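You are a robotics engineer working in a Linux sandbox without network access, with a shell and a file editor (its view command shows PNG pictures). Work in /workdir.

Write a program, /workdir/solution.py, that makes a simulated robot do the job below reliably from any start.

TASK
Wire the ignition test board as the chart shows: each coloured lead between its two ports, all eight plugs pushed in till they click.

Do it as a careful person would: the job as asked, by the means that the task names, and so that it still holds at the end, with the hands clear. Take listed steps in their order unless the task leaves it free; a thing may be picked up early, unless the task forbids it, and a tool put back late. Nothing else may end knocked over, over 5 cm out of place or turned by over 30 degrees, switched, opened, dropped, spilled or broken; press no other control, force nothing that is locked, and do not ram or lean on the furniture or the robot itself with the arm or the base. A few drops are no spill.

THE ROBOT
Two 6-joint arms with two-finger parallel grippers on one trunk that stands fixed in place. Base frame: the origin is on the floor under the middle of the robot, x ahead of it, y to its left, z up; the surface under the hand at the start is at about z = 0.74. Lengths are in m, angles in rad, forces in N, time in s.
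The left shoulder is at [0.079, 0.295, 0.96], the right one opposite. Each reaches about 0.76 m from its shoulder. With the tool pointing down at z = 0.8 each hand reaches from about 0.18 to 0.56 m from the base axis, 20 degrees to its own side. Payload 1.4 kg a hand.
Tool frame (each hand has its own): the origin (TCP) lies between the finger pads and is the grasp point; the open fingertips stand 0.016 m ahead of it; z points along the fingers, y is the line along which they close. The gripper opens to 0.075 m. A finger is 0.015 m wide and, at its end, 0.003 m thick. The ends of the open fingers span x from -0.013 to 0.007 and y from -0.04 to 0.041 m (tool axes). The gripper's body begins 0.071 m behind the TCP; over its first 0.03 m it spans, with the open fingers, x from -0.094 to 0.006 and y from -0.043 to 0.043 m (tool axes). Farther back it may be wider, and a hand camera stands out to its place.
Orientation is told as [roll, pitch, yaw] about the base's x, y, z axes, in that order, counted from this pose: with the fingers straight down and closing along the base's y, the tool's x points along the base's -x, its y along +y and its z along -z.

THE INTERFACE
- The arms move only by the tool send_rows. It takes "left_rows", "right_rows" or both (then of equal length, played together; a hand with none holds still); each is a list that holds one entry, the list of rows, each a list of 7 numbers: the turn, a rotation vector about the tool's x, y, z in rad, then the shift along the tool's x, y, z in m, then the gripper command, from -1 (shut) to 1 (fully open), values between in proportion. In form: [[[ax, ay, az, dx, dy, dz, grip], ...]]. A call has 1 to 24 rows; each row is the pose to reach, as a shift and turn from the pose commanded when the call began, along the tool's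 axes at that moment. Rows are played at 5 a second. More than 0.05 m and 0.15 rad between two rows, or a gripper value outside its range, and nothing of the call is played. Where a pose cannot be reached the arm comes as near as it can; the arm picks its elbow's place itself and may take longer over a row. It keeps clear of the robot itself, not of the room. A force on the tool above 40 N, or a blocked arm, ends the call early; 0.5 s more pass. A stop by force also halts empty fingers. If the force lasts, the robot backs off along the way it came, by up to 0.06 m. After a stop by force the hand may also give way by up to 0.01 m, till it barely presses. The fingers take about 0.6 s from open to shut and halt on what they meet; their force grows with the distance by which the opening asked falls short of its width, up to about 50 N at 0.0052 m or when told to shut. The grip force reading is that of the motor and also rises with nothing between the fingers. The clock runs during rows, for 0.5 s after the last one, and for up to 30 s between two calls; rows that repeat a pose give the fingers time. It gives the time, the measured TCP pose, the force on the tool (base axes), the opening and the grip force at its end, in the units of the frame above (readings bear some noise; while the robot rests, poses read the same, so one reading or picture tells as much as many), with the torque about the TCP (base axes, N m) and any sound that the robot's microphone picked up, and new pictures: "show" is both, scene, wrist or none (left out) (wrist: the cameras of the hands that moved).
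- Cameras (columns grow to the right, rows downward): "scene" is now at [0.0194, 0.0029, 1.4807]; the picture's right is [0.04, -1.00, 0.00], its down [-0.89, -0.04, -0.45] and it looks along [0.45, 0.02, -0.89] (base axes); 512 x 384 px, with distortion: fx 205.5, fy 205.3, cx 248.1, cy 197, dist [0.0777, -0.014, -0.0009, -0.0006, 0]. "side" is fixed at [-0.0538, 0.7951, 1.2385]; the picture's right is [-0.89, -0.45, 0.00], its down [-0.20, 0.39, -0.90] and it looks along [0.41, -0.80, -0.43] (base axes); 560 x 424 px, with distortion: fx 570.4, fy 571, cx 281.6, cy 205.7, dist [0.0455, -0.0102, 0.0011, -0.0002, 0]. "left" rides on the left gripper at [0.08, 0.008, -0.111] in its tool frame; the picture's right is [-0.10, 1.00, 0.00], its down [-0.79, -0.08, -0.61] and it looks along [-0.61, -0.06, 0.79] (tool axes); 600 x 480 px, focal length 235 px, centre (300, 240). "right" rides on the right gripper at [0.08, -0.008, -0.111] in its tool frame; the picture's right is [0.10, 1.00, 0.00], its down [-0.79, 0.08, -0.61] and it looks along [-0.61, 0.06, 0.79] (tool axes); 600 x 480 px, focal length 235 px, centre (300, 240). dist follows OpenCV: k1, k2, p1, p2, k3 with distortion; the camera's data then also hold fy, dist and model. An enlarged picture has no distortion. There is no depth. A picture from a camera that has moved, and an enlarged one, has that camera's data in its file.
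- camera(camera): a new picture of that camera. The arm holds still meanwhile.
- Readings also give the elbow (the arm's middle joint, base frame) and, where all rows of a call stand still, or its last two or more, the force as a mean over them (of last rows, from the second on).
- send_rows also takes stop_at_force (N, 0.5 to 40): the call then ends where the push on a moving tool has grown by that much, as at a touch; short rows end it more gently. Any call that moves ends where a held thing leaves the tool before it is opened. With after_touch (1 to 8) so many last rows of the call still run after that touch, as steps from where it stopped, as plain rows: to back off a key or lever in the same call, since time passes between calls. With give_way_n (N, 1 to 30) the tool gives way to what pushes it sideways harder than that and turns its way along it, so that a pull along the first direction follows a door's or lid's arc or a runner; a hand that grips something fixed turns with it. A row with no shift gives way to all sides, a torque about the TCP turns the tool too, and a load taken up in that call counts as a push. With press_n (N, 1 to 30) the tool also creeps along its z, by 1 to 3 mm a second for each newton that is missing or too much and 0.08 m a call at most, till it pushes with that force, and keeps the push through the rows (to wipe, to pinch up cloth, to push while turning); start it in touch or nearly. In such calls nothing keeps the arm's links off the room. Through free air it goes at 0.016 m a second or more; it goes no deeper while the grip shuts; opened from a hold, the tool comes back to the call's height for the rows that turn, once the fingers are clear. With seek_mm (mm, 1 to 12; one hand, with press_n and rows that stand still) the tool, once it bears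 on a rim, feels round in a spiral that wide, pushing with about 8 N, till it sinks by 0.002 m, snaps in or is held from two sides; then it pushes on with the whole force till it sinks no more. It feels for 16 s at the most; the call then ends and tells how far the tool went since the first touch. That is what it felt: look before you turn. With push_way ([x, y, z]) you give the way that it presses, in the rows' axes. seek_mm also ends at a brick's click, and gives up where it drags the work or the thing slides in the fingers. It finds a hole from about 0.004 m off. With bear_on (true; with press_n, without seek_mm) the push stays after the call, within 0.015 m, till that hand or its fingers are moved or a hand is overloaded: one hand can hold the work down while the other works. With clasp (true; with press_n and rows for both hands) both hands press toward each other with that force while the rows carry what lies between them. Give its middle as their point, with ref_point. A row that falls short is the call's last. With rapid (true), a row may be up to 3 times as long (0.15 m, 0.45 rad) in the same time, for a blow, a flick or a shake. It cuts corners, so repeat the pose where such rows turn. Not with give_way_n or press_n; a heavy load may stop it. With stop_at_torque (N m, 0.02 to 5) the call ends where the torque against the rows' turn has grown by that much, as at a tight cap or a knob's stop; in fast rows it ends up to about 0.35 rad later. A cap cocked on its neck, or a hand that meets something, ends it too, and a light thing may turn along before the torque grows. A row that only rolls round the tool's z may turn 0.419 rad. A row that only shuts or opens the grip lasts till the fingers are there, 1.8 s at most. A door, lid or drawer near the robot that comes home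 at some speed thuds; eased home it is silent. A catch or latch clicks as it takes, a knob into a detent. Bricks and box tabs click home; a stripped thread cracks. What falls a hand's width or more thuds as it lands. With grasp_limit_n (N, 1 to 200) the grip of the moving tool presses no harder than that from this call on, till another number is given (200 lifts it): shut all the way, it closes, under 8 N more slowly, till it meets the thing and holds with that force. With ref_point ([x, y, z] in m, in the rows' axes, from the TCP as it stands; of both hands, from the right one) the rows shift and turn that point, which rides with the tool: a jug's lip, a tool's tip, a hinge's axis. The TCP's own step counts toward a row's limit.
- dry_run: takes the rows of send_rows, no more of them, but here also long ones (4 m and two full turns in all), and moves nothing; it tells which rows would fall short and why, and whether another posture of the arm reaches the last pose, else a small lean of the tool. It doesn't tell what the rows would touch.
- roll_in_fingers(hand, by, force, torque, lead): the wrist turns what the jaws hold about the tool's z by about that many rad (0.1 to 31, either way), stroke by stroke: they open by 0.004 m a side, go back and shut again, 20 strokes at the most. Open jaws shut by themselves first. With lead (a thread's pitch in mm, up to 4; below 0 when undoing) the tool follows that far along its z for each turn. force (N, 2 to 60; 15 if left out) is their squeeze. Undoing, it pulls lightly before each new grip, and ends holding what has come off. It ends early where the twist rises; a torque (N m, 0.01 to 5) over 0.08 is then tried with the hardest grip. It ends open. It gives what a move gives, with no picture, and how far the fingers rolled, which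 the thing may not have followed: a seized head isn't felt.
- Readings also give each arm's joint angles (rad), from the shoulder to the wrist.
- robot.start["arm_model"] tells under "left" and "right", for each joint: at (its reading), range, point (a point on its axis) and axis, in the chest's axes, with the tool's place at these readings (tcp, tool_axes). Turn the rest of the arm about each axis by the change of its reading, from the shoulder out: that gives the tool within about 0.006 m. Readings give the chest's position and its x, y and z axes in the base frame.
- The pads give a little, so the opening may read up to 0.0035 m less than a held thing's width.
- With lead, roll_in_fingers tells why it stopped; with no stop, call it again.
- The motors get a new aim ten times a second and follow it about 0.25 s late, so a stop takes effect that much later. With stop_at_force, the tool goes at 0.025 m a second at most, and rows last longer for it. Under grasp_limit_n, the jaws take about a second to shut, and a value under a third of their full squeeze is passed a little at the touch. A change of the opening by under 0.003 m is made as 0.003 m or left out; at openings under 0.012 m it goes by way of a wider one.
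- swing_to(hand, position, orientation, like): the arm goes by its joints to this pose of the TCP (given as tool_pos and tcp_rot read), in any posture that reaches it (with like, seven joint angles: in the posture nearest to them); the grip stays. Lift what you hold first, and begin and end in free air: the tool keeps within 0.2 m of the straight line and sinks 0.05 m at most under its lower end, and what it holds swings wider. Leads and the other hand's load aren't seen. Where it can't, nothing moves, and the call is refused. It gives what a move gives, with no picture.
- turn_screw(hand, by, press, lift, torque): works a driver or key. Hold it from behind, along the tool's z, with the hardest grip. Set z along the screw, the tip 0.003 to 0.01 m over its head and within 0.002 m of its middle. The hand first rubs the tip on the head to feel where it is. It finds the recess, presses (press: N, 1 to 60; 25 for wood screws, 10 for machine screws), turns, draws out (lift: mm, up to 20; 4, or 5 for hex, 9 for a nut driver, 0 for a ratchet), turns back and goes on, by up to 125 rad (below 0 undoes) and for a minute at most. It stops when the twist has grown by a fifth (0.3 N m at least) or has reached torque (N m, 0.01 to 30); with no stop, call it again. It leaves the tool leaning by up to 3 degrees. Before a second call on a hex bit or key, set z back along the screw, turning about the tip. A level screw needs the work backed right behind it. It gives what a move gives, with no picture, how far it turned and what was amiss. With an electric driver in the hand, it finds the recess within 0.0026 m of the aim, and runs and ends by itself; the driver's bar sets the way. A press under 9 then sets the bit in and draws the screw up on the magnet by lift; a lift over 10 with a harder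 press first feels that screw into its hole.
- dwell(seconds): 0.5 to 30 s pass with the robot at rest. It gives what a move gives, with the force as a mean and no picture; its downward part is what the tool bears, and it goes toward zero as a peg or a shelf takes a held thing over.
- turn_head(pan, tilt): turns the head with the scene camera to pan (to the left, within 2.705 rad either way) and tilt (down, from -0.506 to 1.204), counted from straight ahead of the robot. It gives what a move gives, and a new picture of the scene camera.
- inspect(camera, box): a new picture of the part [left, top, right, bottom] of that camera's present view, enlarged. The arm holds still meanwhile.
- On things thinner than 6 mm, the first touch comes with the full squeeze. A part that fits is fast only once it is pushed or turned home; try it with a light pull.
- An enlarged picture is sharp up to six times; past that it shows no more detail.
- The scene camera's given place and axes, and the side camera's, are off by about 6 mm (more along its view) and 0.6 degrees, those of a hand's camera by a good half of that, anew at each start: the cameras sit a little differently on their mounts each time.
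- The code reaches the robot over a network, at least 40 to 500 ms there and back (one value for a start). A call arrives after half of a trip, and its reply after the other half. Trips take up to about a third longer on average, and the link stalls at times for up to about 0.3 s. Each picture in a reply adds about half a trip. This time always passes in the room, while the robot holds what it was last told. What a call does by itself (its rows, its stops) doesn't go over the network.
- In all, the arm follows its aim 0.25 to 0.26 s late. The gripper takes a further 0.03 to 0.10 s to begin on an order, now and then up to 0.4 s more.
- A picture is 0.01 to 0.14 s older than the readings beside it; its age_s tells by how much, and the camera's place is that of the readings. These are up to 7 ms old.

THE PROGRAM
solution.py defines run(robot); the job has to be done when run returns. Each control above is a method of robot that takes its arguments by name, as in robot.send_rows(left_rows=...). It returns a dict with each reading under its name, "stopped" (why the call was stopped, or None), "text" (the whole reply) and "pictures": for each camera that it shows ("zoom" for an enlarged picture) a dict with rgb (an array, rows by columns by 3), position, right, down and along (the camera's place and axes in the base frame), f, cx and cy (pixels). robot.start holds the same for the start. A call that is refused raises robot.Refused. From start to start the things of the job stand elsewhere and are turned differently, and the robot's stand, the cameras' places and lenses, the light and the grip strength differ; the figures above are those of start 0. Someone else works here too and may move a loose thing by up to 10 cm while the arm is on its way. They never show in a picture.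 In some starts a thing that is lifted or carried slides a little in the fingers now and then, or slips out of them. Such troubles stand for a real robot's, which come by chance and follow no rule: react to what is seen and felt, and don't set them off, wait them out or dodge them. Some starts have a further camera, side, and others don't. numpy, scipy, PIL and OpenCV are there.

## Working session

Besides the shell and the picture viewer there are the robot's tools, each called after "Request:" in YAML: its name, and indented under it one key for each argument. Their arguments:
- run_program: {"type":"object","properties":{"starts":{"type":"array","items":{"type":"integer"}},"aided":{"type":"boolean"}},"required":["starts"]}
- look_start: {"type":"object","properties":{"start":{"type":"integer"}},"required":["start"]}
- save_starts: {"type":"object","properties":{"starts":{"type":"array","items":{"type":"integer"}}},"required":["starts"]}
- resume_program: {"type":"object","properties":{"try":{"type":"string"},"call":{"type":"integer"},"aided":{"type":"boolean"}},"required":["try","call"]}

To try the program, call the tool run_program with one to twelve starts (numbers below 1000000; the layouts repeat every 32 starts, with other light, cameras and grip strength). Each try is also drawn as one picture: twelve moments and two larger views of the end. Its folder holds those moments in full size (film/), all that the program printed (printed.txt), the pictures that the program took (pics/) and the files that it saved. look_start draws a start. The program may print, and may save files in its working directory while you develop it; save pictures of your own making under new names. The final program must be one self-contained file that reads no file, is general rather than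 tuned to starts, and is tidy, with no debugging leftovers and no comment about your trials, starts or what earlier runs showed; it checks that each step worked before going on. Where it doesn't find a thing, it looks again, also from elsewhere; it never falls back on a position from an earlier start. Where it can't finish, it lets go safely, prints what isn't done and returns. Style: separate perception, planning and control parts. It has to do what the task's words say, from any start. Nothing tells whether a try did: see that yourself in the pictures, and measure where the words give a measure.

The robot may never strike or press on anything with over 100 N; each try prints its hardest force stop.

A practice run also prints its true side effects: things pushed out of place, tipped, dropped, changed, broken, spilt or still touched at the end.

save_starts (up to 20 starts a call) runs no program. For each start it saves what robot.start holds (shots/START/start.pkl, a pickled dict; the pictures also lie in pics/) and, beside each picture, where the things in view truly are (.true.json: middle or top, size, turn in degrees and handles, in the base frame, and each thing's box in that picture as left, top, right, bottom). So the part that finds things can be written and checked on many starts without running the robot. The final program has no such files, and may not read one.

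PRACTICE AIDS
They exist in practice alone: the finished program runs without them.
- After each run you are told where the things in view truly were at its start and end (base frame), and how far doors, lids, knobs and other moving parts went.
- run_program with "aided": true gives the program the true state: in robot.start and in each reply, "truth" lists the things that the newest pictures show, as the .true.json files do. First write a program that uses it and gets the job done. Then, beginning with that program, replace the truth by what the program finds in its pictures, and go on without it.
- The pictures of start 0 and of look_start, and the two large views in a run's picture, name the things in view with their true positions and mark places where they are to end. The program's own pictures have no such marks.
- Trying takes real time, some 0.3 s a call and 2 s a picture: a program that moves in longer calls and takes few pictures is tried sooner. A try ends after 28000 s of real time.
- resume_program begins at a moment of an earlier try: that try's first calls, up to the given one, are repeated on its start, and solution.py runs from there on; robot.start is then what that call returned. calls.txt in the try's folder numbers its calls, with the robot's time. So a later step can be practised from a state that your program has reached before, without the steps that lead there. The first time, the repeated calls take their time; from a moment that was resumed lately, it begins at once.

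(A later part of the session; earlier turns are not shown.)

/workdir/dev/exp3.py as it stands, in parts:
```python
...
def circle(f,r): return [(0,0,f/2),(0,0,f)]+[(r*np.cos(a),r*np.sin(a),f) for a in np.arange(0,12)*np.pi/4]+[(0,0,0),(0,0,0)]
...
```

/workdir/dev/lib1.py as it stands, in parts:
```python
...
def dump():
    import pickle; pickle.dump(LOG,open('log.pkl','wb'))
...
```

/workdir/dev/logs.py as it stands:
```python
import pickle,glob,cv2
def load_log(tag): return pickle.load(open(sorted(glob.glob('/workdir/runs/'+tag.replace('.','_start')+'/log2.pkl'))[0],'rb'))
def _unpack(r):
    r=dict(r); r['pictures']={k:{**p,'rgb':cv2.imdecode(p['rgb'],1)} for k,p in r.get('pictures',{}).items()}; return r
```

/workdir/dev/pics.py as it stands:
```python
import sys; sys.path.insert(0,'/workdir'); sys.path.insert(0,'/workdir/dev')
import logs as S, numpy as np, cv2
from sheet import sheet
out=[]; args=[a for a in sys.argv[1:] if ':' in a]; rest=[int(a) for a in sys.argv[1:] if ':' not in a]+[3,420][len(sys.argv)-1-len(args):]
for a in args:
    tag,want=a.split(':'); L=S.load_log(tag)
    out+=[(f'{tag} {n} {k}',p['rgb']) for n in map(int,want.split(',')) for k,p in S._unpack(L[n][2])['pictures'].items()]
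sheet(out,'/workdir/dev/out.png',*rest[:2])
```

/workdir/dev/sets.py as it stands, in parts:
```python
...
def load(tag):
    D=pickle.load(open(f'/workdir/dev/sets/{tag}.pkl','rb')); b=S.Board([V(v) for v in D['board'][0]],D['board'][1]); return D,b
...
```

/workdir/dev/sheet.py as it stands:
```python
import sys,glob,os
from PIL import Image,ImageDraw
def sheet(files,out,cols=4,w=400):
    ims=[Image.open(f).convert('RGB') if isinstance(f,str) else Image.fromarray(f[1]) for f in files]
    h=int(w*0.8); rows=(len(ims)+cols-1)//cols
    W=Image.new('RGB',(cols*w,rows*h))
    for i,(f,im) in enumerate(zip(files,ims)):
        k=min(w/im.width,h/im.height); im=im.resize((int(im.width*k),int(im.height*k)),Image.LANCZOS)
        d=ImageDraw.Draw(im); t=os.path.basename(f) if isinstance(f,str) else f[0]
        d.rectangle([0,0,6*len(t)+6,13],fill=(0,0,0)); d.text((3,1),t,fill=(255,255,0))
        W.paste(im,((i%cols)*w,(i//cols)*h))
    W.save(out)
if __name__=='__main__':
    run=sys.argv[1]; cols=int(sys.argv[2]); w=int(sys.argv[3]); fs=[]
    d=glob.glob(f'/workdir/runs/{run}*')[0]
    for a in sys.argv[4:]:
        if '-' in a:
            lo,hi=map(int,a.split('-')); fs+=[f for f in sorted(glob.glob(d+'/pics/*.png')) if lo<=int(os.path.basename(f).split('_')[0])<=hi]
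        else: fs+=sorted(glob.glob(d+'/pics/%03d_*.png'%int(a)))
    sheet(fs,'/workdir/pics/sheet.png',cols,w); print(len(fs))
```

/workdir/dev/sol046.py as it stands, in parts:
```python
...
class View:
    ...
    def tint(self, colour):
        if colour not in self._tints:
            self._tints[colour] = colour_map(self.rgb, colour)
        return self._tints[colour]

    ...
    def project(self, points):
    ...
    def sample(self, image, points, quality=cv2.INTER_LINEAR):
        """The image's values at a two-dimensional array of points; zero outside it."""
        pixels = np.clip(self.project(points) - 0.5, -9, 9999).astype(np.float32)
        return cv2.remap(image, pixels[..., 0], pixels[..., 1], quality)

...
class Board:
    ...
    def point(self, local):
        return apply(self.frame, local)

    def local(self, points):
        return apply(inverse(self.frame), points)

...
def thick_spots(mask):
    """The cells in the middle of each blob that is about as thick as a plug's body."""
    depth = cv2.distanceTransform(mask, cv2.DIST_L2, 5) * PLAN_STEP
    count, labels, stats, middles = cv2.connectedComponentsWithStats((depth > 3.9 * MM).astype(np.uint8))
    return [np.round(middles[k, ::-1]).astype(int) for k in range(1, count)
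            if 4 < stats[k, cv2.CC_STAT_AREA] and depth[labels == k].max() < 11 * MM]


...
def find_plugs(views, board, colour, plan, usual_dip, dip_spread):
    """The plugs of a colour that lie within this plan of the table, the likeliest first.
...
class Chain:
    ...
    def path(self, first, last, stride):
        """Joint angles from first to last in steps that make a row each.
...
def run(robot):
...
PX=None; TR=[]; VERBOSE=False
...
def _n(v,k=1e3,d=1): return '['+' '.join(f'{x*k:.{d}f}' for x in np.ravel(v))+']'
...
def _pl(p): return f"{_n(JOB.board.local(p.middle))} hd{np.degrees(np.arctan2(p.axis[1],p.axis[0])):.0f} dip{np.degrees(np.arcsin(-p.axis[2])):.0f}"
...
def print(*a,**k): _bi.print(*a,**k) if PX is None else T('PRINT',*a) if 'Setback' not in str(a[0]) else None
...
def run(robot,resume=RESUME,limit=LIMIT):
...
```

```bash
cd /workdir; cat src/d_plan.py
```

```text
# ======================================================================================
# Planning
# ======================================================================================

class Chain:
    """The kinematics of one arm, from the robot's own model of it.

    offset is how far the wrist was last seen from where that model puts it.
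    """

    def __init__(self, model, chest):
        self.joints = [k for k, axis in enumerate(model["axis"]) if np.any(axis)]
        self.home, self.limits, points, axes = (
            np.array(model[key], float)[self.joints] for key in ("at", "range", "point", "axis"))
        self.points, self.axes = apply(chest, points), unit(axes) @ chest[:3, :3].T
        self.tool = chest @ pose(Rotation.from_matrix(np.transpose(model["tool_axes"])).as_matrix(), model["tcp"])
        self.offset = np.zeros(3)

    def forward(self, angles):
        """The tool's pose, and each joint's point and axis."""
        motion, points, axes = np.eye(4), [], []
        for point, axis, angle in zip(self.points, self.axes, angles - self.home):
            points.append(apply(motion, point))
            axes.append(motion[:3, :3] @ axis)
            motion = motion @ twist(np.r_[axis * angle, 0, 0, 0], point)
        return motion @ self.tool, np.array(points), np.array(axes)

    def tool_at(self, angles):
        return self.forward(angles)[0]

    def within(self, angles):
        return np.clip(angles, self.limits[:, 0] + 0.025, self.limits[:, 1] - 0.025)

    def jacobian(self, angles, tool_point):
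        """How a point that rides with the tool moves with each joint."""
        tool, points, axes = self.forward(angles)
        return np.cross(axes, apply(tool, tool_point) - points).T

    def solve(self, goal, angles, margin=0.0, rigour=0.2):
        """The joint angles nearest to these that reach the goal, and what is left over.

        rigour is the length in m that a miss of one radian counts as.
        """
        low, high = self.limits[:, 0] + margin, self.limits[:, 1] - margin
        angles = np.clip(angles, low, high)
        for _ in range(25):
            tool, points, axes = self.forward(angles)
            grip = apply(tool, GRIP_POINT)
            miss = np.r_[apply(goal, GRIP_POINT) - grip, rigour * turn_vector(goal[:3, :3] @ tool[:3, :3].T)]
            slopes = np.r_[np.cross(axes, grip - points).T, rigour * axes.T]
            for _ in range(2):
                step = np.linalg.solve(slopes.T @ slopes + 2e-3 * rigour ** 2 * np.eye(len(angles)), slopes.T @ miss)
                slopes[:, ((angles <= low) & (step < 0)) | ((angles >= high) & (step > 0))] = 0
            angles = np.clip(angles + step * min(1, 0.5 / max(np.abs(step).max(), 1e-9)), low, high)
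            if np.abs(step).max() < 2e-5:
                break
        return angles, np.linalg.norm(miss)

    def nearest(self, goal, angles):
        """Joint angles for the goal; where a joint's stop is in the way, the turn gives."""
        angles, miss = self.solve(goal, angles, 0.045)
        return angles if miss < 1e-4 else self.solve(goal, angles, 0.045, 0.03)[0]

    def path(self, first, last, stride):
        """Joint angles from first to last in steps that make a row each.

        The hand turns as the joints would, and the grip goes straight if it smoothly can.
        """
        start, end = (apply(self.tool_at(angles), GRIP_POINT) for angles in (first, last))
        for straight in (True, False):
            count = max(1, int(np.linalg.norm(end - start) / stride))
            for _ in range(6):
                steps = list(np.linspace(first, last, count + 1))
                for k in range(1, count * straight):
                    rotation = self.tool_at(steps[k])[:3, :3]
                    grip = start + k / count * (end - start)
                    steps[k] = self.nearest(pose(rotation, grip - rotation @ GRIP_POINT), steps[k])
                poses = [self.tool_at(angles) for angles in steps]
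                worst = max(np.abs(np.diff(steps, axis=0)).max() / (8 * stride),
                            *(row_share(a, b, stride) for a, b in zip(poses, poses[1:])))
                if worst <= 1:
                    return steps[1:]
                count = min(max(count + 1, int(count * worst * 1.05)), 96)
        raise Setback("there is no smooth way for the arm")


def row_share(first, second, stride):
    """The step between two poses as a share of what one row may take."""
    return max(np.linalg.norm(second[:3, 3] - first[:3, 3]) / stride, angle_between(first, second) / 0.14)


def pose_for(held, plug, side):
    """The tool's pose in which the held plug is this one, with the camera to that side of it."""
    side = unit(side - plug.axis * (side @ plug.axis))
    rotation = (np.c_[plug.axis, side, np.cross(plug.axis, side)]
                @ np.array([held.axis, held.camera_side, np.cross(held.axis, held.camera_side)]))
    return pose(rotation, plug.face - rotation @ held.face)


def flattened(plug, dip):
    """The plug let down about its tip to this dip, if it dips more."""
    if -plug.axis[2] <= np.sin(dip):
        return plug
    axis = pointing(np.arctan2(plug.axis[1], plug.axis[0]), dip)
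    return Plug(plug.tip - PIN_LENGTH * axis, axis)


def upright(tip):
    return Plug(tip + PIN_LENGTH * UP, -UP)


FINGER_EDGES = np.array(
    [HEEL + share * (np.array([-0.094, 0, -0.046]) - HEEL) + [0, side * (0.012 + 0.031 * share), 0]
     for share in np.linspace(0, 1, 13) for side in (-1, 1)] + [TOE + [0, side * 0.012, 0] for side in (-1, 1)])
HAND_BULK = np.array(
    [(x, y, z) for x, z in ((-0.094, -0.075), (-0.094, -0.1), (0.006, -0.055), (-0.08, -0.15), (-0.08, -0.2),
                            (-0.01, -0.2)) for y in (-0.043, 0, 0.043)]
    + [(x, y, z) for x in (0.06, 0.1) for y in (-0.03, 0.03) for z in (-0.09, -0.135)])
WRIST_MOTOR_LENGTH, WRIST_MOTOR_RADIUS = 0.06, 0.034


def headroom(board, tool):
    """The least height of the hand's bulk, and of its fingers' edges, over what is under them.

    The edges are allowed for a tilt that is a little off.  Other things stand beside the board.
    """
    bulk, edges = apply(tool, HAND_BULK), apply(tool, FINGER_EDGES)
    beside = np.abs(board.local(bulk)[:, 1]) > PLATE_SIDE + 0.04
    floor = np.where(beside, TABLE_Z + 0.08, board.obstacles(bulk, 0.008))
    allowance = 0.045 * np.maximum(HEEL[0] - FINGER_EDGES[:, 0], 0) + board.obstacles(edges, 0.006)
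    return (bulk[:, 2] - floor).min(), (edges[:, 2] - allowance).min()


def ease(chain, board, goal):
    """How far the joints stay from their stops, the elbow from straight, the hand from the robot's own
    platform and the wrist's motor from the board in this true pose; below zero if it is out of reach."""
    angles, miss = chain.solve(shifted(goal, -chain.offset), chain.home)
    if miss > 1e-3:
        return -miss
    _, (_, shoulder, elbow, wrist, motor, _), axes = chain.forward(angles)
    bend = np.arccos(np.clip(unit(elbow - shoulder) @ unit(wrist - elbow), -1, 1))
    underside = (motor + chain.offset + np.outer([0, 0.5, 1], WRIST_MOTOR_LENGTH * axes[4])
                 - WRIST_MOTOR_RADIUS * unit(UP - axes[4] * axes[4, 2]))
    x, _, z = apply(goal, np.r_[HAND_BULK, FINGER_EDGES]).T
    room = min(np.maximum(x - PLATFORM_FRONT, z - PLATFORM_TOP).min(),
               (underside[:, 2] - board.obstacles(underside, 0.02)).min())
    return min(*(angles - chain.limits[:, 0]), *(chain.limits[:, 1] - angles), max(bend - 0.42, 0), 8 * room)


def strain(slack):
    """The cost of working with so little ease."""
    return np.inf if slack < 0.05 else 4 * ramp(-slack, -0.3, 0) ** 2


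Grasp = namedtuple("Grasp", "cost held side")

# Holds and their costs.  Those with a small lean, or by the plug's front, serve only to lay it elsewhere.
LYING_HOLDS = [(cost, hold_at(np.radians(lean))) for lean, cost in (
    (33, 0), (36, 0.1), (31, 0.15), (40, 0.3), (28, 0.4), (47, 0.7), (25, 0.9), (15, 8), (5, 8.2), (-8, 8.5), (-20, 9))]
LYING_HOLDS += [(cost, hold_at(np.radians(lean), 0.005)) for lean, cost in ((5, 9.2), (-8, 9.5), (-20, 10))]
STANDING_HOLDS = [(cost, hold_at(np.radians(lean))) for lean, cost in ((47, 0), (40, 0.2), (33, 0.5), (25, 1.5))]
ROLLS = (0, 6, -6, 12, -12, 20, -20, 30, -30, 45, -45, 65, -65, 90, -90, 130, -130)


def plan_grasp(chain, board, plug, most_lean=np.pi):
    """The best way to take a plug, or None.  One whose fingers may brush something is the last resort."""
    sunk = board.ground(plug.middle) + resting_height(np.arcsin(-plug.axis[2])) - plug.middle[2]
    plug = Plug(plug.face + (sunk if -0.003 < sunk < 0.01 else 0) * UP, plug.axis)
    standing = plug.axis[2] < -0.95
    above = -board.frame[:3, 0] if standing else UP
    above = unit(above - plug.axis * (above @ plug.axis))
    options = [Grasp(cost + 0.012 * abs(roll), held, turn(plug.axis * np.radians(roll)) @ above)
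               for cost, held in (STANDING_HOLDS if standing else LYING_HOLDS) for roll in ROLLS
               if held.lean < most_lean]
    best = Grasp(np.inf, None, None)
    for cost, held, side in sorted(options, key=lambda option: option.cost):
        if cost >= best.cost:
            break
        tool = pose_for(held, plug, side)
        bulk, edges = headroom(board, tool)
        cost += 3 * ramp(-bulk, -0.015, -0.002) + np.interp(-edges, [0.0005, 0.003, 0.004, 0.025], [0, 1.5, 12, 40])
        if bulk > 0.002 and edges > -0.025 and cost < best.cost:
            cost += strain(min(ease(chain, board, tool), ease(chain, board, shifted(tool, 0.025 * side)) + 0.05))
            if cost < best.cost:
                best = Grasp(cost, held, side)
    return best if best.held else None


def plan_stands(chain, board, port, held=USUAL_HOLD):
    """The ways to hold a plug over a port, the best first."""
    options = []
    for yaw in np.radians([0, 12, -12, 24, -24, 36, -36]):
        side = turn(yaw * UP) @ -board.frame[:3, 0]
        slack = min(ease(chain, board, pose_for(held, upright(board.ports[port] + height * UP), side))
                    for height in (-0.045, 0.03))
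        askew = np.arccos(side[:2] @ unit((chain.points[0] - board.ports[port])[:2]))
        options.append(Grasp(0.6 * abs(yaw) + askew ** 2 + strain(slack - 0.05), held, side))
    return sorted((option for option in options if option.cost < np.inf), key=lambda option: option.cost)


Move = namedtuple("Move", "cost hand colour plug grasp port")


class Planner:
    """Chooses which plug goes where by which hand.

    failures are the moves that seated nothing; at empty_places a hand looked for a plug in vain.
    """

    def __init__(self, chains, board):
        self.chains, self.board = chains, board
        self.failures, self.empty_places, self.lengths, self._stands = [], [], {}, {}

    def stands(self, hand, port):
        key = (hand, port, *np.round(self.chains[hand].offset, 2))
        if key not in self._stands:
            self._stands[key] = plan_stands(self.chains[hand], self.board, port)
        return self._stands[key]

    def usual_dip(self, colour, ports):
        """A lead that rises from a port holds its loose plug up at the back, a short one more."""
        if len(ports) == 2:
            return 0.0
        return 0.3 if self.lengths.get(colour, SHORTEST_LEAD) < SHORTEST_LEAD + 0.04 else 0.08

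    def ways(self, colour, plug, ports):
        """The ways to bring a plug to one of these ports; those with no port only move it."""
        begun = self.board.port_holding(plug)
        for hand, chain in self.chains.items():
            grasp = plan_grasp(chain, self.board, plug)
            if grasp is None:
                continue
            cost = grasp.cost + 2.5 * sum(
                (move.hand, move.colour) == (hand, colour) and np.linalg.norm(move.plug.middle - plug.middle) < 0.05
                for move in self.failures)
            if not begun:
                yield Move(cost + 12, hand, colour, plug, grasp, None)
            for port in [begun] if begun else ports:
                for stand in self.stands(hand, port)[:1]:
                    yield Move(cost + stand.cost - 10 * bool(begun), hand, colour, plug, grasp, port)

    def mistaken(self, plug):
        """Whether what looks like this plug has twice turned out to be none."""
        return sum(np.linalg.norm(place - plug.middle) < 0.015 for place in self.empty_places) > 1

    def corrected(self, colour, sighting):
        """A sighting with the plug as a hand's camera saw it from near, if a try has failed there."""
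        for move in reversed(self.failures):
            if move.colour == colour and np.linalg.norm(move.plug.middle - sighting.plug.middle) < 0.015:
                return sighting._replace(plug=move.plug)
        return sighting

    def shove(self, move, free_end):
        """What speaks against a move in which the stiff lead pushes its free end along the table."""
        start, end = self.board.local([move.plug.middle, free_end])[:, 1]
        way, span = np.sign(end - start), np.linalg.norm(free_end - move.plug.middle) - 0.1
        push = max(span - way * (end - PORT_Y[move.port]), 0)
        return 25 * push + 120 * np.clip(way * end + push - 0.24, 0, push)

    def lead_moves(self, colour, sightings, ports):
        """The ways to go on with a lead.

        One that is begun is finished first.  Else it should lie on top, have its ports near
        together and be taken so that its other end is drawn after it rather than pushed.
        """
        if len(ports) == 1:
            rank = -30
        else:
            covered = len(sightings) < 2 or sightings[0].strand != sightings[1].strand
            rank = 6 * covered + 20 * abs(PORT_Y[ports[0]] - PORT_Y[ports[1]])
            if len(sightings) == 2:
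                self.lengths.setdefault(colour, np.linalg.norm(sightings[0].plug.middle - sightings[1].plug.middle))
        taken = [self.board.port_holding(sighting.plug) for sighting in sightings]
        for sighting in sightings:
            ends = [other.plug.middle for other in sightings if other is not sighting]
            ends.append(sighting.plug.at(-self.lengths.get(colour, SHORTEST_LEAD)))
            for move in self.ways(colour, sighting.plug, [port for port in ports if port not in taken]):
                cost = move.cost + rank + 5 * sighting.crowding
                if move.port and len(ports) == 2 and not any(taken):
                    cost += self.shove(move, ends[0])
                yield move._replace(cost=cost)

    def approach(self, move, held, side, anchor):
        """The pose before its port through which a held plug is brought.

        A lead's loose end trails after it, so it is drawn along in front of the board and
        a little past the port: that leaves the loose end well clear of the board.
        """
        board, hole = self.board, self.board.ports[move.port]
        ahead = board.frame[:3, :3]
        spots = [(0.08, 0), (0.05, 0)]
        if anchor is not None:
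            way = np.sign((hole - anchor) @ ahead[:, 1])
            spots = [(before, way * past) for before in (0.125, 0.105, 0.08) for past in (0.07, 0.04)
                     if abs(PORT_Y[move.port] + way * past) < PLATE_SIDE] + spots
        for before, past in spots:
            for swivel in (0, 0.4, -0.4, 0.8, -0.8):
                tool = pose_for(held, upright(hole + ahead @ [-before, past, 0.045]), turn(swivel * UP) @ side)
                if ease(self.chains[move.hand], board, tool) > 0.12 and headroom(board, tool)[0] > 0.002:
                    return tool
        return pose_for(held, upright(hole + 0.06 * UP), side)

    def resting_place(self, move, held, anchor, ports):
        """The tool's pose that lays the held plug where it is easy to take again.

        The lead is laid out at full stretch from the anchor, its other end, since a slack
        cable swings the plug round.  Even so it may swing a little.
        """
        board, chain, options = self.board, self.chains[move.hand], []
        span = self.lengths.get(move.colour, SHORTEST_LEAD) - 0.07 * (len(ports) == 1)
        dip = self.usual_dip(move.colour, ports)
        for heading in np.radians(np.arange(0, 360, 6)):
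            for shrink in (1.0, 0.85, 0.7):
                middle = np.r_[anchor[:2] + shrink * span * pointing(heading, 0)[:2], TABLE_Z + resting_height(dip)]
                x, y, _ = board.local(middle)
                if not (-0.19 < x < -0.09 and abs(y) < 0.25):
                    continue
                plugs = [Plug(middle + axis * BODY_LENGTH / 2, axis)
                         for axis in pointing(heading + np.array([0, -0.3, 0.3]), np.full(3, dip))]
                tool = pose_for(move.grasp.held, plugs[0], UP)
                lowest = apply(tool, [held.tip, held.grip - BODY_RADIUS * held.camera_side])[:, 2].min() - TABLE_Z
                tool = shifted(tool, (0.007 - min(lowest, *headroom(board, tool))) * UP)
                cost = strain(ease(chain, board, tool)) + 200 * max(tool[2, 3] - middle[2] - 0.03, 0)
                cost += 5 * np.linalg.norm(middle - move.plug.middle) + 25 * (1 - shrink)
                if cost < min((option[0] for option in options), default=np.inf):
                    again = [min([30] + [way.cost for way in self.ways(move.colour, plug, ports)]) for plug in plugs]
                    options.append((cost + np.mean(again), tool))
        if not options:
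            return shifted(pose_for(move.grasp.held, move.plug, move.grasp.side), 0.012 * UP)
        return min(options, key=lambda option: option[0])[1]
```

```bash
cd /workdir; python3 dev/pics.py 046.52:417,418,420,421,504,505 3 480
```

```text
(no output)
```

View /workdir/dev/out.png

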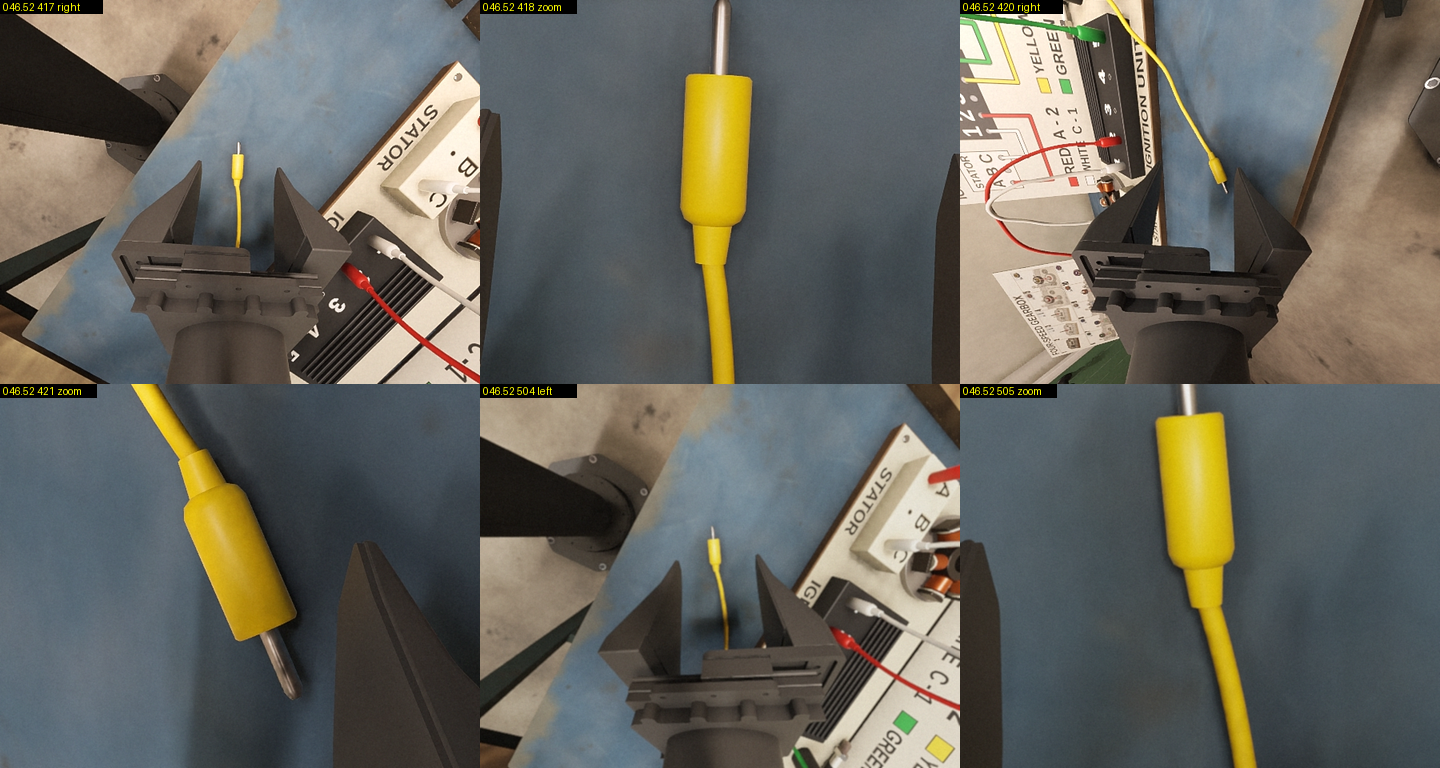

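```bash
cd /workdir; cat dev/t74.py; cat > dev/t80.py <<'E'
import sys,pickle; sys.path.insert(0,'/workdir/dev')
import sol046 as S, numpy as np
from builtins import print
out=[]
f=S.find_plugs
def g(views,board,colour,plan,*a):
    r=f(views,board,colour,plan,*a)
    n=len(S.PX.log)-1
    if n in (417,423,504,420):
        print(n,[(S._pl(s.plug),round(s.score,2)) for s in r]); out.append((n,views,board,colour,plan,a))
    return r
S.find_plugs=g
S.run(None,('046.52',506))
pickle.dump(out,open('/workdir/dev/sets/flip52.pk','wb'))
E
time python3 dev/t80.py
```

```text
import sys,time; sys.path.insert(0,'/workdir')
import solution as S
from builtins import print
for a in sys.argv[1:]:
    tag,n=a.split(':'); S.TR.clear(); S.run(None,resume=(tag,int(n))); print('\n'.join(l[:150] for l in S.TR if 'CHOOSE' in l or 'SETB' in l or 'Error' in l)); print(S.TR[-1][:200])
417 [('[-145.2 42.2 -31.3] hd-79 dip16', np.float64(0.72))]
420 [('[-147.7 51.7 -37.8] hd120 dip6', np.float64(0.95)), ('[-44.4 -61.6 -31.6] hd-78 dip6', np.float64(0.7))]
423 [('[-145.2 41.3 -30.5] hd-82 dip20', np.float64(0.72))]
504 [('[-143.6 34.8 -30.7] hd-67 dip19', np.float64(0.7))]
seated 7 calls 507 setbacks 4 rests 1
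real	1m55.260s
user	1m54.949s
sys	0m0.631s
```

```bash
cd /workdir; cat > dev/t81.py <<'E'
import sys,pickle; sys.path.insert(0,'/workdir/dev')
import sol046 as S, numpy as np, cv2
from builtins import print
out=pickle.load(open('/workdir/dev/sets/flip52.pk','rb'))
mc=S.match_colour; bo=S.best_outline
def pl(p): return f"{S._n(B.local(p.middle))} hd{np.degrees(np.arctan2(p.axis[1],p.axis[0])):.0f} dip{np.degrees(np.arcsin(-p.axis[2])):.0f}"
def m(view,colour,middle,*a):
    r=mc(view,colour,middle,*a); print('  start',S._n(B.local(middle)),'colour',pl(r[0]),round(r[1],2)); return r
def b(view,rough,doubts,*a):
    r=bo(view,rough,doubts,*a); print('  outline',pl(r[0]),round(r[1],2)); return r
S.match_colour=m; S.best_outline=b
ims=[]
for n,views,B,colour,plan,a in out:
    print(n,a); S.find_plugs(views,B,colour,plan,*a)
    v=views[0]; t=v.sample(v.tint(colour),plan)
    mask=(t>.5).astype(np.uint8); im=cv2.cvtColor((t*255).astype(np.uint8),cv2.COLOR_GRAY2BGR)
    for c in S.thick_spots(mask): cv2.circle(im,(int(c[1]),int(c[0])),2,(0,0,255),-1)
    ims.append(cv2.resize(im[130:270,130:270],None,fx=2.5,fy=2.5))
cv2.imwrite('/workdir/dev/out.png',np.hstack(ims))
E
python3 dev/t81.py; grep -n "def tint" -A22 src/b_board.py
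```

```text
417 (0.3, 0.4)
  start [-144.2 40.3 -29.0] colour [-145.8 40.5 -15.4] hd-77 dip72 0.72
  outline [-145.2 42.2 -31.3] hd-79 dip16 0.34
420 (0.3, 0.4)
  start [-153.1 44.5 -29.0] colour [-153.2 47.5 -30.8] hd110 dip18 0.95
  outline [-147.7 51.7 -37.8] hd120 dip6 0.73
  start [-49.3 -60.9 -29.0] colour [-54.2 -61.2 -24.9] hd-12 dip35 0.7
  outline [-44.4 -61.6 -31.6] hd-78 dip6 0.36
423 (0.3, 0.4)
  start [-144.1 40.0 -29.0] colour [-145.7 39.8 -14.7] hd-77 dip75 0.72
  outline [-145.2 41.3 -30.5] hd-82 dip20 0.28
504 (0.3, 0.4)
  start [-145.6 40.5 -29.0] colour [-148.5 40.0 -15.3] hd-59 dip69 0.7
  outline [-143.6 34.8 -30.7] hd-67 dip19 0.31
28:    def tint(self, colour):
29-        if colour not in self._tints:
30-            self._tints[colour] = colour_map(self.rgb, colour)
31-        return self._tints[colour]
32-
33-    def depth(self, points):
34-        return (points - self.eye) @ self.pose[:3, 2]
35-
36-    def pixels_per_metre(self, point):
37-        return self.focal[0] / max(self.depth(point), 0.03)
38-
39-    def project(self, points):
40-        local = (points - self.eye) @ self.pose[:3, :3]
41-        flat = local[..., :2] / np.maximum(local[..., 2:], 1e-3)
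42-        if self.distortion is not None:
43-            k1, k2, p1, p2, k3 = self.distortion
44-            x, y = flat[..., :1], flat[..., 1:]
45-            r2 = np.minimum(x * x + y * y, 4.0)
46-            flat = flat * (1 + r2 * (k1 + r2 * (k2 + r2 * k3))) + np.concatenate(
47-                [2 * p1 * x * y + p2 * (r2 + 2 * x * x), p1 * (r2 + 2 * y * y) + 2 * p2 * x * y], -1)
48-        return flat * self.focal + self.centre
49-
50-    def ray(self, pixel):
```

View /workdir/dev/out.png

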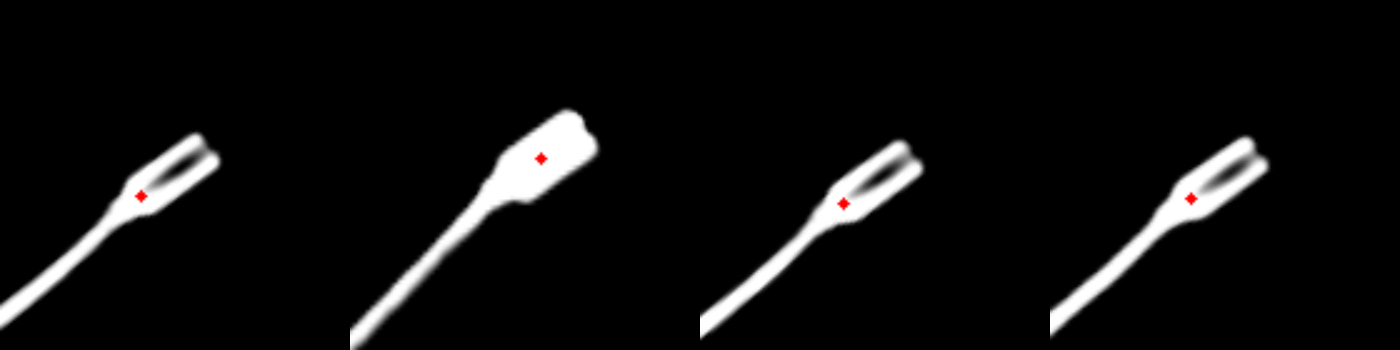

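```bash
cd /workdir; sed -n 1,130p src/b_board.py; ls dev/sets dev/*.py | tr '\n' ' '
```

```text
# ======================================================================================
# Perception
# ======================================================================================

class View:
    """A picture and the camera that took it."""

    def __init__(self, picture):
        axes = np.c_[picture["right"], picture["down"], picture["along"]]
        self.pose = pose(Rotation.from_matrix(axes).as_matrix(), picture["position"])
        self.rgb = np.asarray(picture["rgb"], np.float32)
        self.grey = self.rgb.mean(-1)
        self.size = np.array(self.grey.shape[::-1])
        self.focal = np.array([picture["f"], picture.get("fy") or picture["f"]], float)
        self.centre = np.array([picture["cx"], picture["cy"]], float)
        self.distortion = picture.get("dist")
        self._tints = {}

    @property
    def eye(self):
        return self.pose[:3, 3]

    def moved(self, frame):
        view = copy.copy(self)
        view.pose = frame @ self.pose
        return view

    def tint(self, colour):
        if colour not in self._tints:
            self._tints[colour] = colour_map(self.rgb, colour)
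        return self._tints[colour]

    def depth(self, points):
        return (points - self.eye) @ self.pose[:3, 2]

    def pixels_per_metre(self, point):
        return self.focal[0] / max(self.depth(point), 0.03)

    def project(self, points):
        local = (points - self.eye) @ self.pose[:3, :3]
        flat = local[..., :2] / np.maximum(local[..., 2:], 1e-3)
        if self.distortion is not None:
            k1, k2, p1, p2, k3 = self.distortion
            x, y = flat[..., :1], flat[..., 1:]
            r2 = np.minimum(x * x + y * y, 4.0)
            flat = flat * (1 + r2 * (k1 + r2 * (k2 + r2 * k3))) + np.concatenate(
                [2 * p1 * x * y + p2 * (r2 + 2 * x * x), p1 * (r2 + 2 * y * y) + 2 * p2 * x * y], -1)
        return flat * self.focal + self.centre

    def ray(self, pixel):
        return unit(self.pose[:3, :3] @ np.r_[(pixel - self.centre) / self.focal, 1.0])

    def on_level(self, pixel, z):
        ray = self.ray(pixel)
        return self.eye + ray * (z - self.eye[2]) / ray[2]

    def border(self, point):
        """How many pixels inside the picture a point shows."""
        pixel = self.project(point)
        return min(*pixel, *(self.size - pixel))

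    def sample(self, image, points, quality=cv2.INTER_LINEAR):
        """The image's values at a two-dimensional array of points; zero outside it."""
        pixels = np.clip(self.project(points) - 0.5, -9, 9999).astype(np.float32)
        return cv2.remap(image, pixels[..., 0], pixels[..., 1], quality)

    def box(self, points, most=6.0):
        """The part of the picture to enlarge so that it shows all these points."""
        pixels = self.project(np.reshape(points, (-1, 3)))
        low, high = pixels.min(0), pixels.max(0)
        size = self.size * np.clip(((high - low) / self.size).max(), 1 / most, 1)
        corner = np.clip((low + high - size) / 2, 0, self.size - size)
        return [float(v) for v in (*corner, *(corner + size))]


def best_index(scores):
    return np.array(np.unravel_index(np.argmax(scores), scores.shape))


def summit(scores):
    """The best score's place as (column, row), between pixels; None at the edge."""
    row, col = best_index(scores)
    if not (0 < row < scores.shape[0] - 1 and 0 < col < scores.shape[1] - 1):
        return None
    w = scores[row - 1:row + 2, col - 1:col + 2].astype(float)
    mixed = (w[2, 2] + w[0, 0] - w[0, 2] - w[2, 0]) / 4
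    curve = np.array([[w[1, 2] + w[1, 0] - 2 * w[1, 1], mixed],
                      [mixed, w[2, 1] + w[0, 1] - 2 * w[1, 1]]])
    if np.linalg.det(curve) <= 0:
        return None
    slope = np.array([w[1, 2] - w[1, 0], w[2, 1] - w[0, 1]]) / 2
    return np.array([col, row]) - np.clip(np.linalg.solve(curve, slope), -1, 1)


# ---- The board -----------------------------------------------------------------------

def board_frame(x, y, yaw):
    return pose(turn(yaw * UP), [x, y, TABLE_Z + PORT_HEIGHT])


def spot_board(view):
    """The board's rough frame, from its black unit on its pale plate; None if unseen."""
    step = 4 * MM
    xs, ys = np.arange(0.15, 0.95, step), np.arange(-0.7, 0.7, step)
    local = grid(np.arange(-0.085, 0.17, step), np.arange(-0.26, 0.26, step))
    model = np.where(local[..., 0] < PLATE_FRONT - 0.008, 0.4, 1.0).astype(np.float32)
    model[(np.abs(local[..., 0] - 0.038) < 0.057) & (np.abs(local[..., 1]) < 0.094)] = 0
    best_score, best = 0.6, None
    for yaw in np.radians(np.arange(-30, 31, 3)):
        plan = grid(xs, ys, TABLE_Z + PORT_HEIGHT - 0.01) @ turn(yaw * UP).T
        scores = cv2.matchTemplate(view.sample(view.grey, plan), model, cv2.TM_CCOEFF_NORMED)
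        if scores.max() > best_score:
            origin = plan[tuple(best_index(scores))] - turn(yaw * UP) @ local[0, 0]
            best_score, best = scores.max(), board_frame(*origin[:2], yaw)
    return best


def hole_scores(view, frame, name, reach, step):
    """How much each place round a port's nominal one looks like its open hole."""
    radius = np.linalg.norm(grid(*[np.arange(-12, 13) * step] * 2), axis=-1)
    model = ramp(radius, 1.5 * MM, 2.6 * MM)
    if name.isdigit():
        model = model * (1 - ramp(radius, 2.6 * MM, 3.7 * MM))
    offsets = np.arange(-reach - 12, reach + 13) * step
    image = view.sample(view.grey, apply(frame, grid(offsets, PORT_Y[name] + offsets)), cv2.INTER_CUBIC)
    return cv2.matchTemplate(image, model.astype(np.float32), cv2.TM_CCOEFF_NORMED)


def clearest(views, point):
    return max(views, key=lambda view: view.border(point))
dev/base.py dev/clicks.py dev/e1.py dev/e10.py dev/e11.py dev/e12.py dev/e2.py dev/e3.py dev/e4.py dev/e5.py dev/e6.py dev/e7.py dev/e8.py dev/e9.py dev/e_1.py dev/e_2.py dev/e_3.py dev/ed.py dev/entries.py dev/ev_hand.py dev/ev_head.py dev/ev_reg.py dev/exp1.py dev/exp2.py dev/exp3.py dev/exp4.py dev/fits.py dev/harness.py dev/kin.py dev/lib0.py dev/lib1.py dev/lint.py dev/logs.py dev/mkheld.py dev/mkset.py dev/mkset2.py dev/model.py dev/p1.py dev/phases.py dev/picks.py dev/pics.py dev/plan_all.py dev/plug0.py dev/pushes.py dev/reg0.py dev/sets.py dev/sh2.py dev/sheet.py dev/sit.py dev/sol023.py dev/sol025.py dev/sol040.py dev/sol041.py dev/sol045.py dev/sol046.py dev/t1.py dev/t10.py dev/t11.py dev/t16.py dev/t17.py dev/t2.py dev/t23.py dev/t3.py dev/t30.py dev/t31.py dev/t4.py dev/t40.py dev/t41.py dev/t5.py dev/t50.py dev/t51.py dev/t52.py dev/t53.py dev/t6.py dev/t60.py dev/t61.py dev/t62.py dev/t63.py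 dev/t64.py dev/t65.py dev/t66.py dev/t67.py dev/t7.py dev/t70.py dev/t71.py dev/t72.py dev/t73.py dev/t74.py dev/t75.py dev/t76.py dev/t77.py dev/t78.py dev/t79.py dev/t8.py dev/t80.py dev/t81.py dev/t9.py dev/tr.py dev/u1.py dev/u2.py dev/u3.py dev/vis.py dev/zs.py  dev/sets: 040.12.pkl 040.19.pkl 040.2.pkl 040.23.pkl 040.25.pkl 040.3.pkl 040.4.pkl 040.5.pkl 040.6.pkl 040.7.pkl 040.8.pkl 040.9.pkl choose_041.1.pkl choose_041.11.pkl choose_041.16.pkl choose_041.18.pkl choose_041.21.pkl choose_041.23.pkl choose_041.27.pkl choose_041.29.pkl choose_041.30.pkl choose_041.4.pkl choose_041.8.pkl choose_041.9.pkl flip52.pk held_045.32.pk held_045.34.pk held_045.35.pk held_045.37.pk held_045.38.pk held_045.39.pk held_045.42.pk held_045.44.pk held_045.45.pk held_045.46.pk held_045.47.pk held_045.49.pk 
```

```bash
cd /workdir; grep -n "def colour_map" -A22 src/b_board.py; cat dev/ev_head.py; cat dev/ev_hand.py; cat dev/sets.py; grep -c "plug None" runs/04[156]_*/trace.txt | tr '\n' ' '; grep -h -B3 "plug None" runs/04[156]_*/trace.txt | grep -c CHOOSE
```

```text
324:def colour_map(rgb, colour):
325-    """From 0 to 1, how much each pixel looks like a lead of this colour."""
326-    r, g, b = np.moveaxis(cv2.GaussianBlur(rgb, (0, 0), 0.7), -1, 0)
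327-    if colour == "red":
328-        return ramp((r - np.maximum(g, b)) / (r + 20), 0.2, 0.42) * ramp((g - b) / (r + 20), 0.3, 0.18)
329-    if colour == "green":
330-        return ramp((g - np.maximum(r, b)) / (g + 20), 0.04, 0.2)
331-    if colour == "yellow":
332-        return ramp((np.minimum(r, g) - b) / (g + 20), 0.3, 0.52) * ramp(g / (r + 1), 0.6, 0.72)
333-    mat = (b > 1.2 * r) & (b > g) & (b > 35)
334-    level = np.median(g[mat]) if mat.mean() > 0.03 else 0.5 * np.percentile(g, 95)
335-    least, most = np.minimum(np.minimum(r, g), b), np.maximum(np.maximum(r, g), b)
336-    return ramp(least / level, 1.1, 1.55) * ramp(least / (most + 1), 0.62, 0.76)
337-
338-
339-def square_chart(view):
340-    """The wiring diagram seen square on, with its black box at a fixed place."""
341-    light = view.rgb.max(-1)
342-    dark = (light < 0.48 * np.percentile(light, 85)).astype(np.uint8)
343-    solid = cv2.morphologyEx(cv2.morphologyEx(dark, cv2.MORPH_OPEN, np.ones((3, 3))),
344-                             cv2.MORPH_CLOSE, np.ones((5, 5)))
345-    for outline in cv2.findContours(solid, cv2.RETR_LIST, cv2.CHAIN_APPROX_NONE)[0]:
346-        hull = cv2.convexHull(outline)[:, 0]
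import sys,pickle,time; sys.path.insert(0,'/workdir')
import solution as S, numpy as np
from multiprocessing import Pool
def dip(p): return np.degrees(np.arcsin(-p.axis[2]))
def one(tag):
    D=pickle.load(open(f'/workdir/dev/set_{tag}.pkl','rb')); out=[]
    b=S.Board([S.View(v) for v in D['board'][0]],D['board'][1])
    for d in D['head']:
        vs=[S.View(v) for v in d['views']]; o,a,c,sh=d['plan']; plan=o+np.linspace(0,1,sh[0])[:,None,None]*(a-o)+np.linspace(0,1,sh[1])[None,:,None]*(c-o)
        t0=time.time(); R=S.find_plugs(vs,b,d['colour'],plan,d['flat']); t0=time.time()-t0
        for t in d['truth']:
            if t['tilt']<5 or np.linalg.norm(t['at'][:2]-plan.mean((0,1))[:2])>(.1 if len(vs)==1 else .4): continue
            r=min(R,key=lambda s:np.linalg.norm(s.plug.middle-t['at']),default=None)
            e=r and r.plug.at(-.006)-t['at']
            out.append((tag,d['n'],d['colour'],len(vs),90-t['tilt'],r and dip(r.plug),r and np.linalg.norm(e)*1e3,t0))
    return out
if __name__=='__main__':
    R=sum(Pool(2).map(one,sys.argv[1:]),[])
    for k in (2,1):
        r=[x for x in R if x[3]==k]; bad=[x for x in r if x[5] is None or abs(x[5]-x[4])>8]
        print('head' if k==2 else 'hand',len(r),'bad',len(bad),'med err',np.median([abs(x[5]-x[4]) for x in r if x[5] is not None]),np.mean([x[-1] for x in r]))
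        f=lambda x:'-' if x is None else '%.0f'%x
        print(' | '.join(f'{x[0][-1]}:{x[1]} {x[2][0]} t{x[4]} n{f(x[5])} e{f(x[6])}' for x in bad))
import sys,pickle,time; sys.path.insert(0,'/workdir')
import solution as S, numpy as np
from multiprocessing import Pool
def dip(p): return np.degrees(np.arcsin(-p.axis[2]))
def one(tag):
    D=pickle.load(open(f'/workdir/dev/set_{tag}.pkl','rb')); out=[]
    for d in D['hand']:
        v=S.View(d['view']); g=S.Plug(*d['guess']); t0=time.time()
        if not d['truth']: continue
        t=min(d['truth'],key=lambda x:np.linalg.norm(x['at']-g.middle)); S.ST.pop('share',0)
        r=MP(v,d['colour'],g,d['spread'],d['slack']); o=d['old'] and S.Plug(*d['old'])
        out.append((tag,d['n'],d['colour'],90-t['tilt'],dip(g),o and dip(o),r and dip(r),S.ST.get('share',0),time.time()-t0))
    return out
MP=S.measure_plug.__closure__[1].cell_contents
if __name__=='__main__':
    R=sum(Pool(2).map(one,sys.argv[1:]),[])
    bad=lambda x,t:x is None or abs(x-t)>6
    print(len(R),'old bad',sum(bad(r[5],r[3]) for r in R),'new wrong',sum(r[6] is not None and bad(r[6],r[3]) for r in R),'new None',sum(r[6] is None for r in R),'time',np.mean([r[-1] for r in R]))
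    f=lambda x:'-' if x is None else '%.0f'%x
    print(' | '.join(f'{r[0][-1]}:{r[1]} {r[2][0]} t{r[3]} g{f(r[4])} o{f(r[5])} n{f(r[6])} s{r[7]:.2f}' for r in R if bad(r[6],r[3])))
import sys,pickle,glob; sys.path.insert(0,'/workdir')
import numpy as np, cv2, solution as S
from builtins import print
def V(p): return S.View(dict(p,rgb=cv2.imdecode(p['rgb'],1)))
def load(tag):
    D=pickle.load(open(f'/workdir/dev/sets/{tag}.pkl','rb')); b=S.Board([V(v) for v in D['board'][0]],D['board'][1]); return D,b
TAGS=sorted(p.split('/')[-1][:-4] for p in glob.glob('/workdir/dev/sets/*.pkl'))
runs/041_start1/trace.txt:0 runs/041_start11/trace.txt:0 runs/041_start16/trace.txt:0 runs/041_start18/trace.txt:0 runs/041_start21/trace.txt:0 runs/041_start23/trace.txt:0 runs/041_start27/trace.txt:0 runs/041_start29/trace.txt:0 runs/041_start30/trace.txt:1 runs/041_start4/trace.txt:0 runs/041_start8/trace.txt:0 runs/041_start9/trace.txt:0 runs/045_start32/trace.txt:0 runs/045_start34/trace.txt:0 runs/045_start35/trace.txt:0 runs/045_start37/trace.txt:2 runs/045_start38/trace.txt:0 runs/045_start39/trace.txt:0 runs/045_start42/trace.txt:0 runs/045_start44/trace.txt:0 runs/045_start45/trace.txt:0 runs/045_start46/trace.txt:0 runs/045_start47/trace.txt:0 runs/045_start49/trace.txt:0 runs/046_start33/trace.txt:0 runs/046_start47/trace.txt:0 runs/046_start51/trace.txt:1 runs/046_start52/trace.txt:13 runs/046_start54/trace.txt:1 runs/046_start56/trace.txt:0 runs/046_start57/trace.txt:0 runs/046_start58/trace.txt:0 runs/046_start60/trace.txt:0 runs/046_start63/trace.txt:1 7
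```

```bash
cd /workdir; cat > dev/t82.py <<'E'
import sys,pickle; sys.path.insert(0,'/workdir/dev')
import sol046 as S, numpy as np, cv2
from builtins import print
out=pickle.load(open('/workdir/dev/sets/flip52.pk','rb'))
for n,views,B,colour,plan,a in out[::3]:
    v=views[0]; p=v.project(B.point([-.1516,.0491,-.0333])).astype(int)
    print(v.rgb[p[1],p[0]-9:p[0]+10].astype(int).tolist())
    print(np.round(v.tint('yellow')[p[1],p[0]-9:p[0]+10],1))
E
python3 dev/t82.py; for t in 045.37 046.51 046.54 046.63 041.30; do grep -H -B2 -A2 "plug None" runs/${t/./_start}/trace.txt | cut -c1-170; done; cat dev/mkset2.py
```

```text
[[113, 117, 121], [113, 114, 119], [111, 108, 105], [121, 106, 73], [205, 179, 88], [245, 213, 71], [255, 224, 70], [254, 230, 91], [253, 233, 117], [255, 237, 145], [255, 243, 168], [255, 244, 165], [254, 239, 143], [253, 233, 113], [255, 231, 87], [254, 224, 68], [247, 214, 63], [235, 207, 99], [116, 100, 55]]
[0.  0.  0.  0.  0.8 1.  1.  1.  0.7 0.3 0.  0.1 0.3 0.8 1.  1.  1.  0.9
 0.2]
[[93, 94, 92], [103, 97, 77], [144, 130, 75], [195, 176, 73], [221, 197, 61], [228, 207, 60], [231, 214, 77], [233, 221, 101], [238, 226, 128], [241, 229, 147], [241, 229, 151], [240, 228, 139], [236, 223, 114], [235, 219, 92], [233, 214, 78], [228, 206, 77], [202, 182, 83], [148, 135, 81], [97, 95, 77]]
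[0.  0.  0.3 1.  1.  1.  1.  0.9 0.5 0.2 0.1 0.3 0.7 1.  1.  1.  0.8 0.3
 0. ]
runs/045_start37/trace.txt- 49  replan lean33 roll0 c0.0
runs/045_start37/trace.txt- 51  plug [-101.6 14.3 -26.2] hd176 dip29 sh0.80 truth-err[0.8 -1.3 -0.0] dip31 miss [1.2 0.2 -25.9]
runs/045_start37/trace.txt: 53 plug None 0.47
runs/045_start37/trace.txt: 53 plug None 0.36
runs/045_start37/trace.txt- 53 SETBACK lost sight of the white plug
runs/045_start37/trace.txt- 56 CHOOSE t=94 right white 1 -29.35 [-101.6 14.3 -26.2] hd176 dip29 truth-err[0.8 -1.3 -0.0] dip31 lean33 roll-20 c0.2 crowd [0.0, 0.0, 0.0, 0
runs/046_start51/trace.txt- 46 CHOOSE t=67 left white 1 -27.35 [-109.3 -3.0 -32.0] hd-170 dip17 truth-err[2.7 0.0 -4.6] dip30 lean25 roll12 c2.5 crowd [0.0, 0.0, 0.0, 0.0
runs/046_start51/trace.txt- 48  loc  err[-4.3 4.2 0.3][-2.0 -2.2 3.3]
runs/046_start51/trace.txt: 49 plug None 0.58
runs/046_start51/trace.txt- 49 SETBACK the white plug lies out of reach
runs/046_start51/trace.txt- 52 CHOOSE t=89 left red A 3.72 [-192.4 182.4 -35.9] hd90 dip3 truth-err[1.1 0.3 -2.2] dip0 lean33 roll0 c0.0 crowd [0.0, 0.0, 0.0, 0.0, 0.0, 0
runs/046_start54/trace.txt- 52  replan lean31 roll-0 c0.1
runs/046_start54/trace.txt- 55  loc  err[5.1 16.1 0.0][2.4 1.4 -2.0]
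runs/046_start54/trace.txt: 56 plug None 0.64
runs/046_start54/trace.txt- 56  replan lean33 roll-65 c0.8
runs/046_start54/trace.txt- 58  loc  err[11.0 16.9 -9.6][3.0 0.8 -0.1]
runs/046_start63/trace.txt-367 CHOOSE t=446 right yellow 4 -29.69 [-159.9 46.5 -35.5] hd126 dip4 truth-err[1.2 0.2 -1.9] dip0 lean33 roll0 c0.0 crowd [0.0]
runs/046_start63/trace.txt-369  loc  err[2.9 -3.3 0.3][0.4 -0.7 2.0]
runs/046_start63/trace.txt:370 plug None 0.28
runs/046_start63/trace.txt-370  replan lean33 roll20 c0.4
runs/046_start63/trace.txt-372  loc  err[4.3 -4.4 -1.7][-1.2 0.4 1.9]
runs/041_start30/trace.txt- 49 CHOOSE t=60 left white 1 -21.62 [-64.2 -7.4 -31.8] hd-167 dip17 truth-err[3.9 0.3 -4.4] dip30 lean5 roll6 c8.3 crowd [0.0, 0.0, 0.0, 0.0, 0
runs/041_start30/trace.txt- 51  loc  err[-14.3 3.3 -0.6][0.2 2.1 3.6]
runs/041_start30/trace.txt: 52 plug None 0.61
runs/041_start30/trace.txt- 52  replan lean33 roll-65 c0.8
runs/041_start30/trace.txt- 54  loc  err[-13.5 9.1 -6.0][-0.8 4.4 2.3]
import sys,pickle,copy; sys.path.insert(0,'/workdir/dev')
import importlib, numpy as np, cv2
mod,tag=sys.argv[1:3]
S=importlib.import_module(mod); S.print=lambda *a,**k:None
D={'hand':[],'head':[],'reg':[],'steps':[]}
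def pv(v): return dict(rgb=cv2.imencode('.png',v.rgb.astype(np.uint8),[cv2.IMWRITE_PNG_COMPRESSION,1])[1],position=v.pose[:3,3],right=v.pose[:3,0],down=v.pose[:3,1],along=v.pose[:3,2],f=v.focal[0],fy=v.focal[1],cx=v.centre[0],cy=v.centre[1],dist=v.distortion)
def tru(colour=''):
    o=S.JOB.board.frame[:3,3]; true=np.round((o-[.4335,.065,.78])/.05)*.05+[.4335,.065,.78]
    return [dict(x,at=S.JOB.board.point(np.array(x['centre'])-true)) for x in S.PX.last.get('truth',[]) if x['name'].startswith(colour) and 'plug' in x['name']]
n=lambda:len(S.PX.log)-1
def mp(r,v,c,g,sp,sl):
    tr=S.ST['tr']; arm=tr.arm
    D['hand'].append(dict(n=n(),view=pv(v) if (r is None or g.axis[2]<-.9 or sp[0]>.0016) else None,colour=c,guess=tuple(g),spread=sp,slack=sl,old=r and tuple(r),truth=tru(c),tool=arm.tool,held=tuple(tr.move.grasp.held),ports=list(tr.ports),angles=arm.angles,command=arm.command,hand=arm.hand))
S._wrap(S._G,'measure_plug',mp)
def hv(r,job,xs):
    if xs[0]<-.1: D['head'].append(dict(n=n(),views=[pv(v) for v in r],seated=set(job.board.seated),truth=tru(),wires=job.wires,lengths=dict(job.planner.lengths)))
S._wrap(S.Job,'head_views',hv)
def rg(r,v,b,rough):
    if rough or r is None or n()%5==0: D['reg'].append(dict(n=n(),view=pv(v),rough=rough,old=r,seated=set(b.seated),held=S.ST.get('tr') and S.ST['tr'].held is not None and S.ST['tr'].side is not None and (tuple(S.ST['tr'].plug),S.ST['tr'].move.port)))
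S._wrap(S._G,'register',rg)
bi=S.Board.__init__
def b2(self,views,rough): bi(self,views,rough); D['board']=([pv(v) for v in views],rough)
S.Board.__init__=b2
S.run(None,resume=(tag,int(sys.argv[3]) if len(sys.argv)>3 else 10**6))
pickle.dump(D,open(f'/workdir/dev/sets/{tag}.pkl','wb'))
print(tag,{k:len(v) for k,v in D.items()},S.TR[-1][:80])
```

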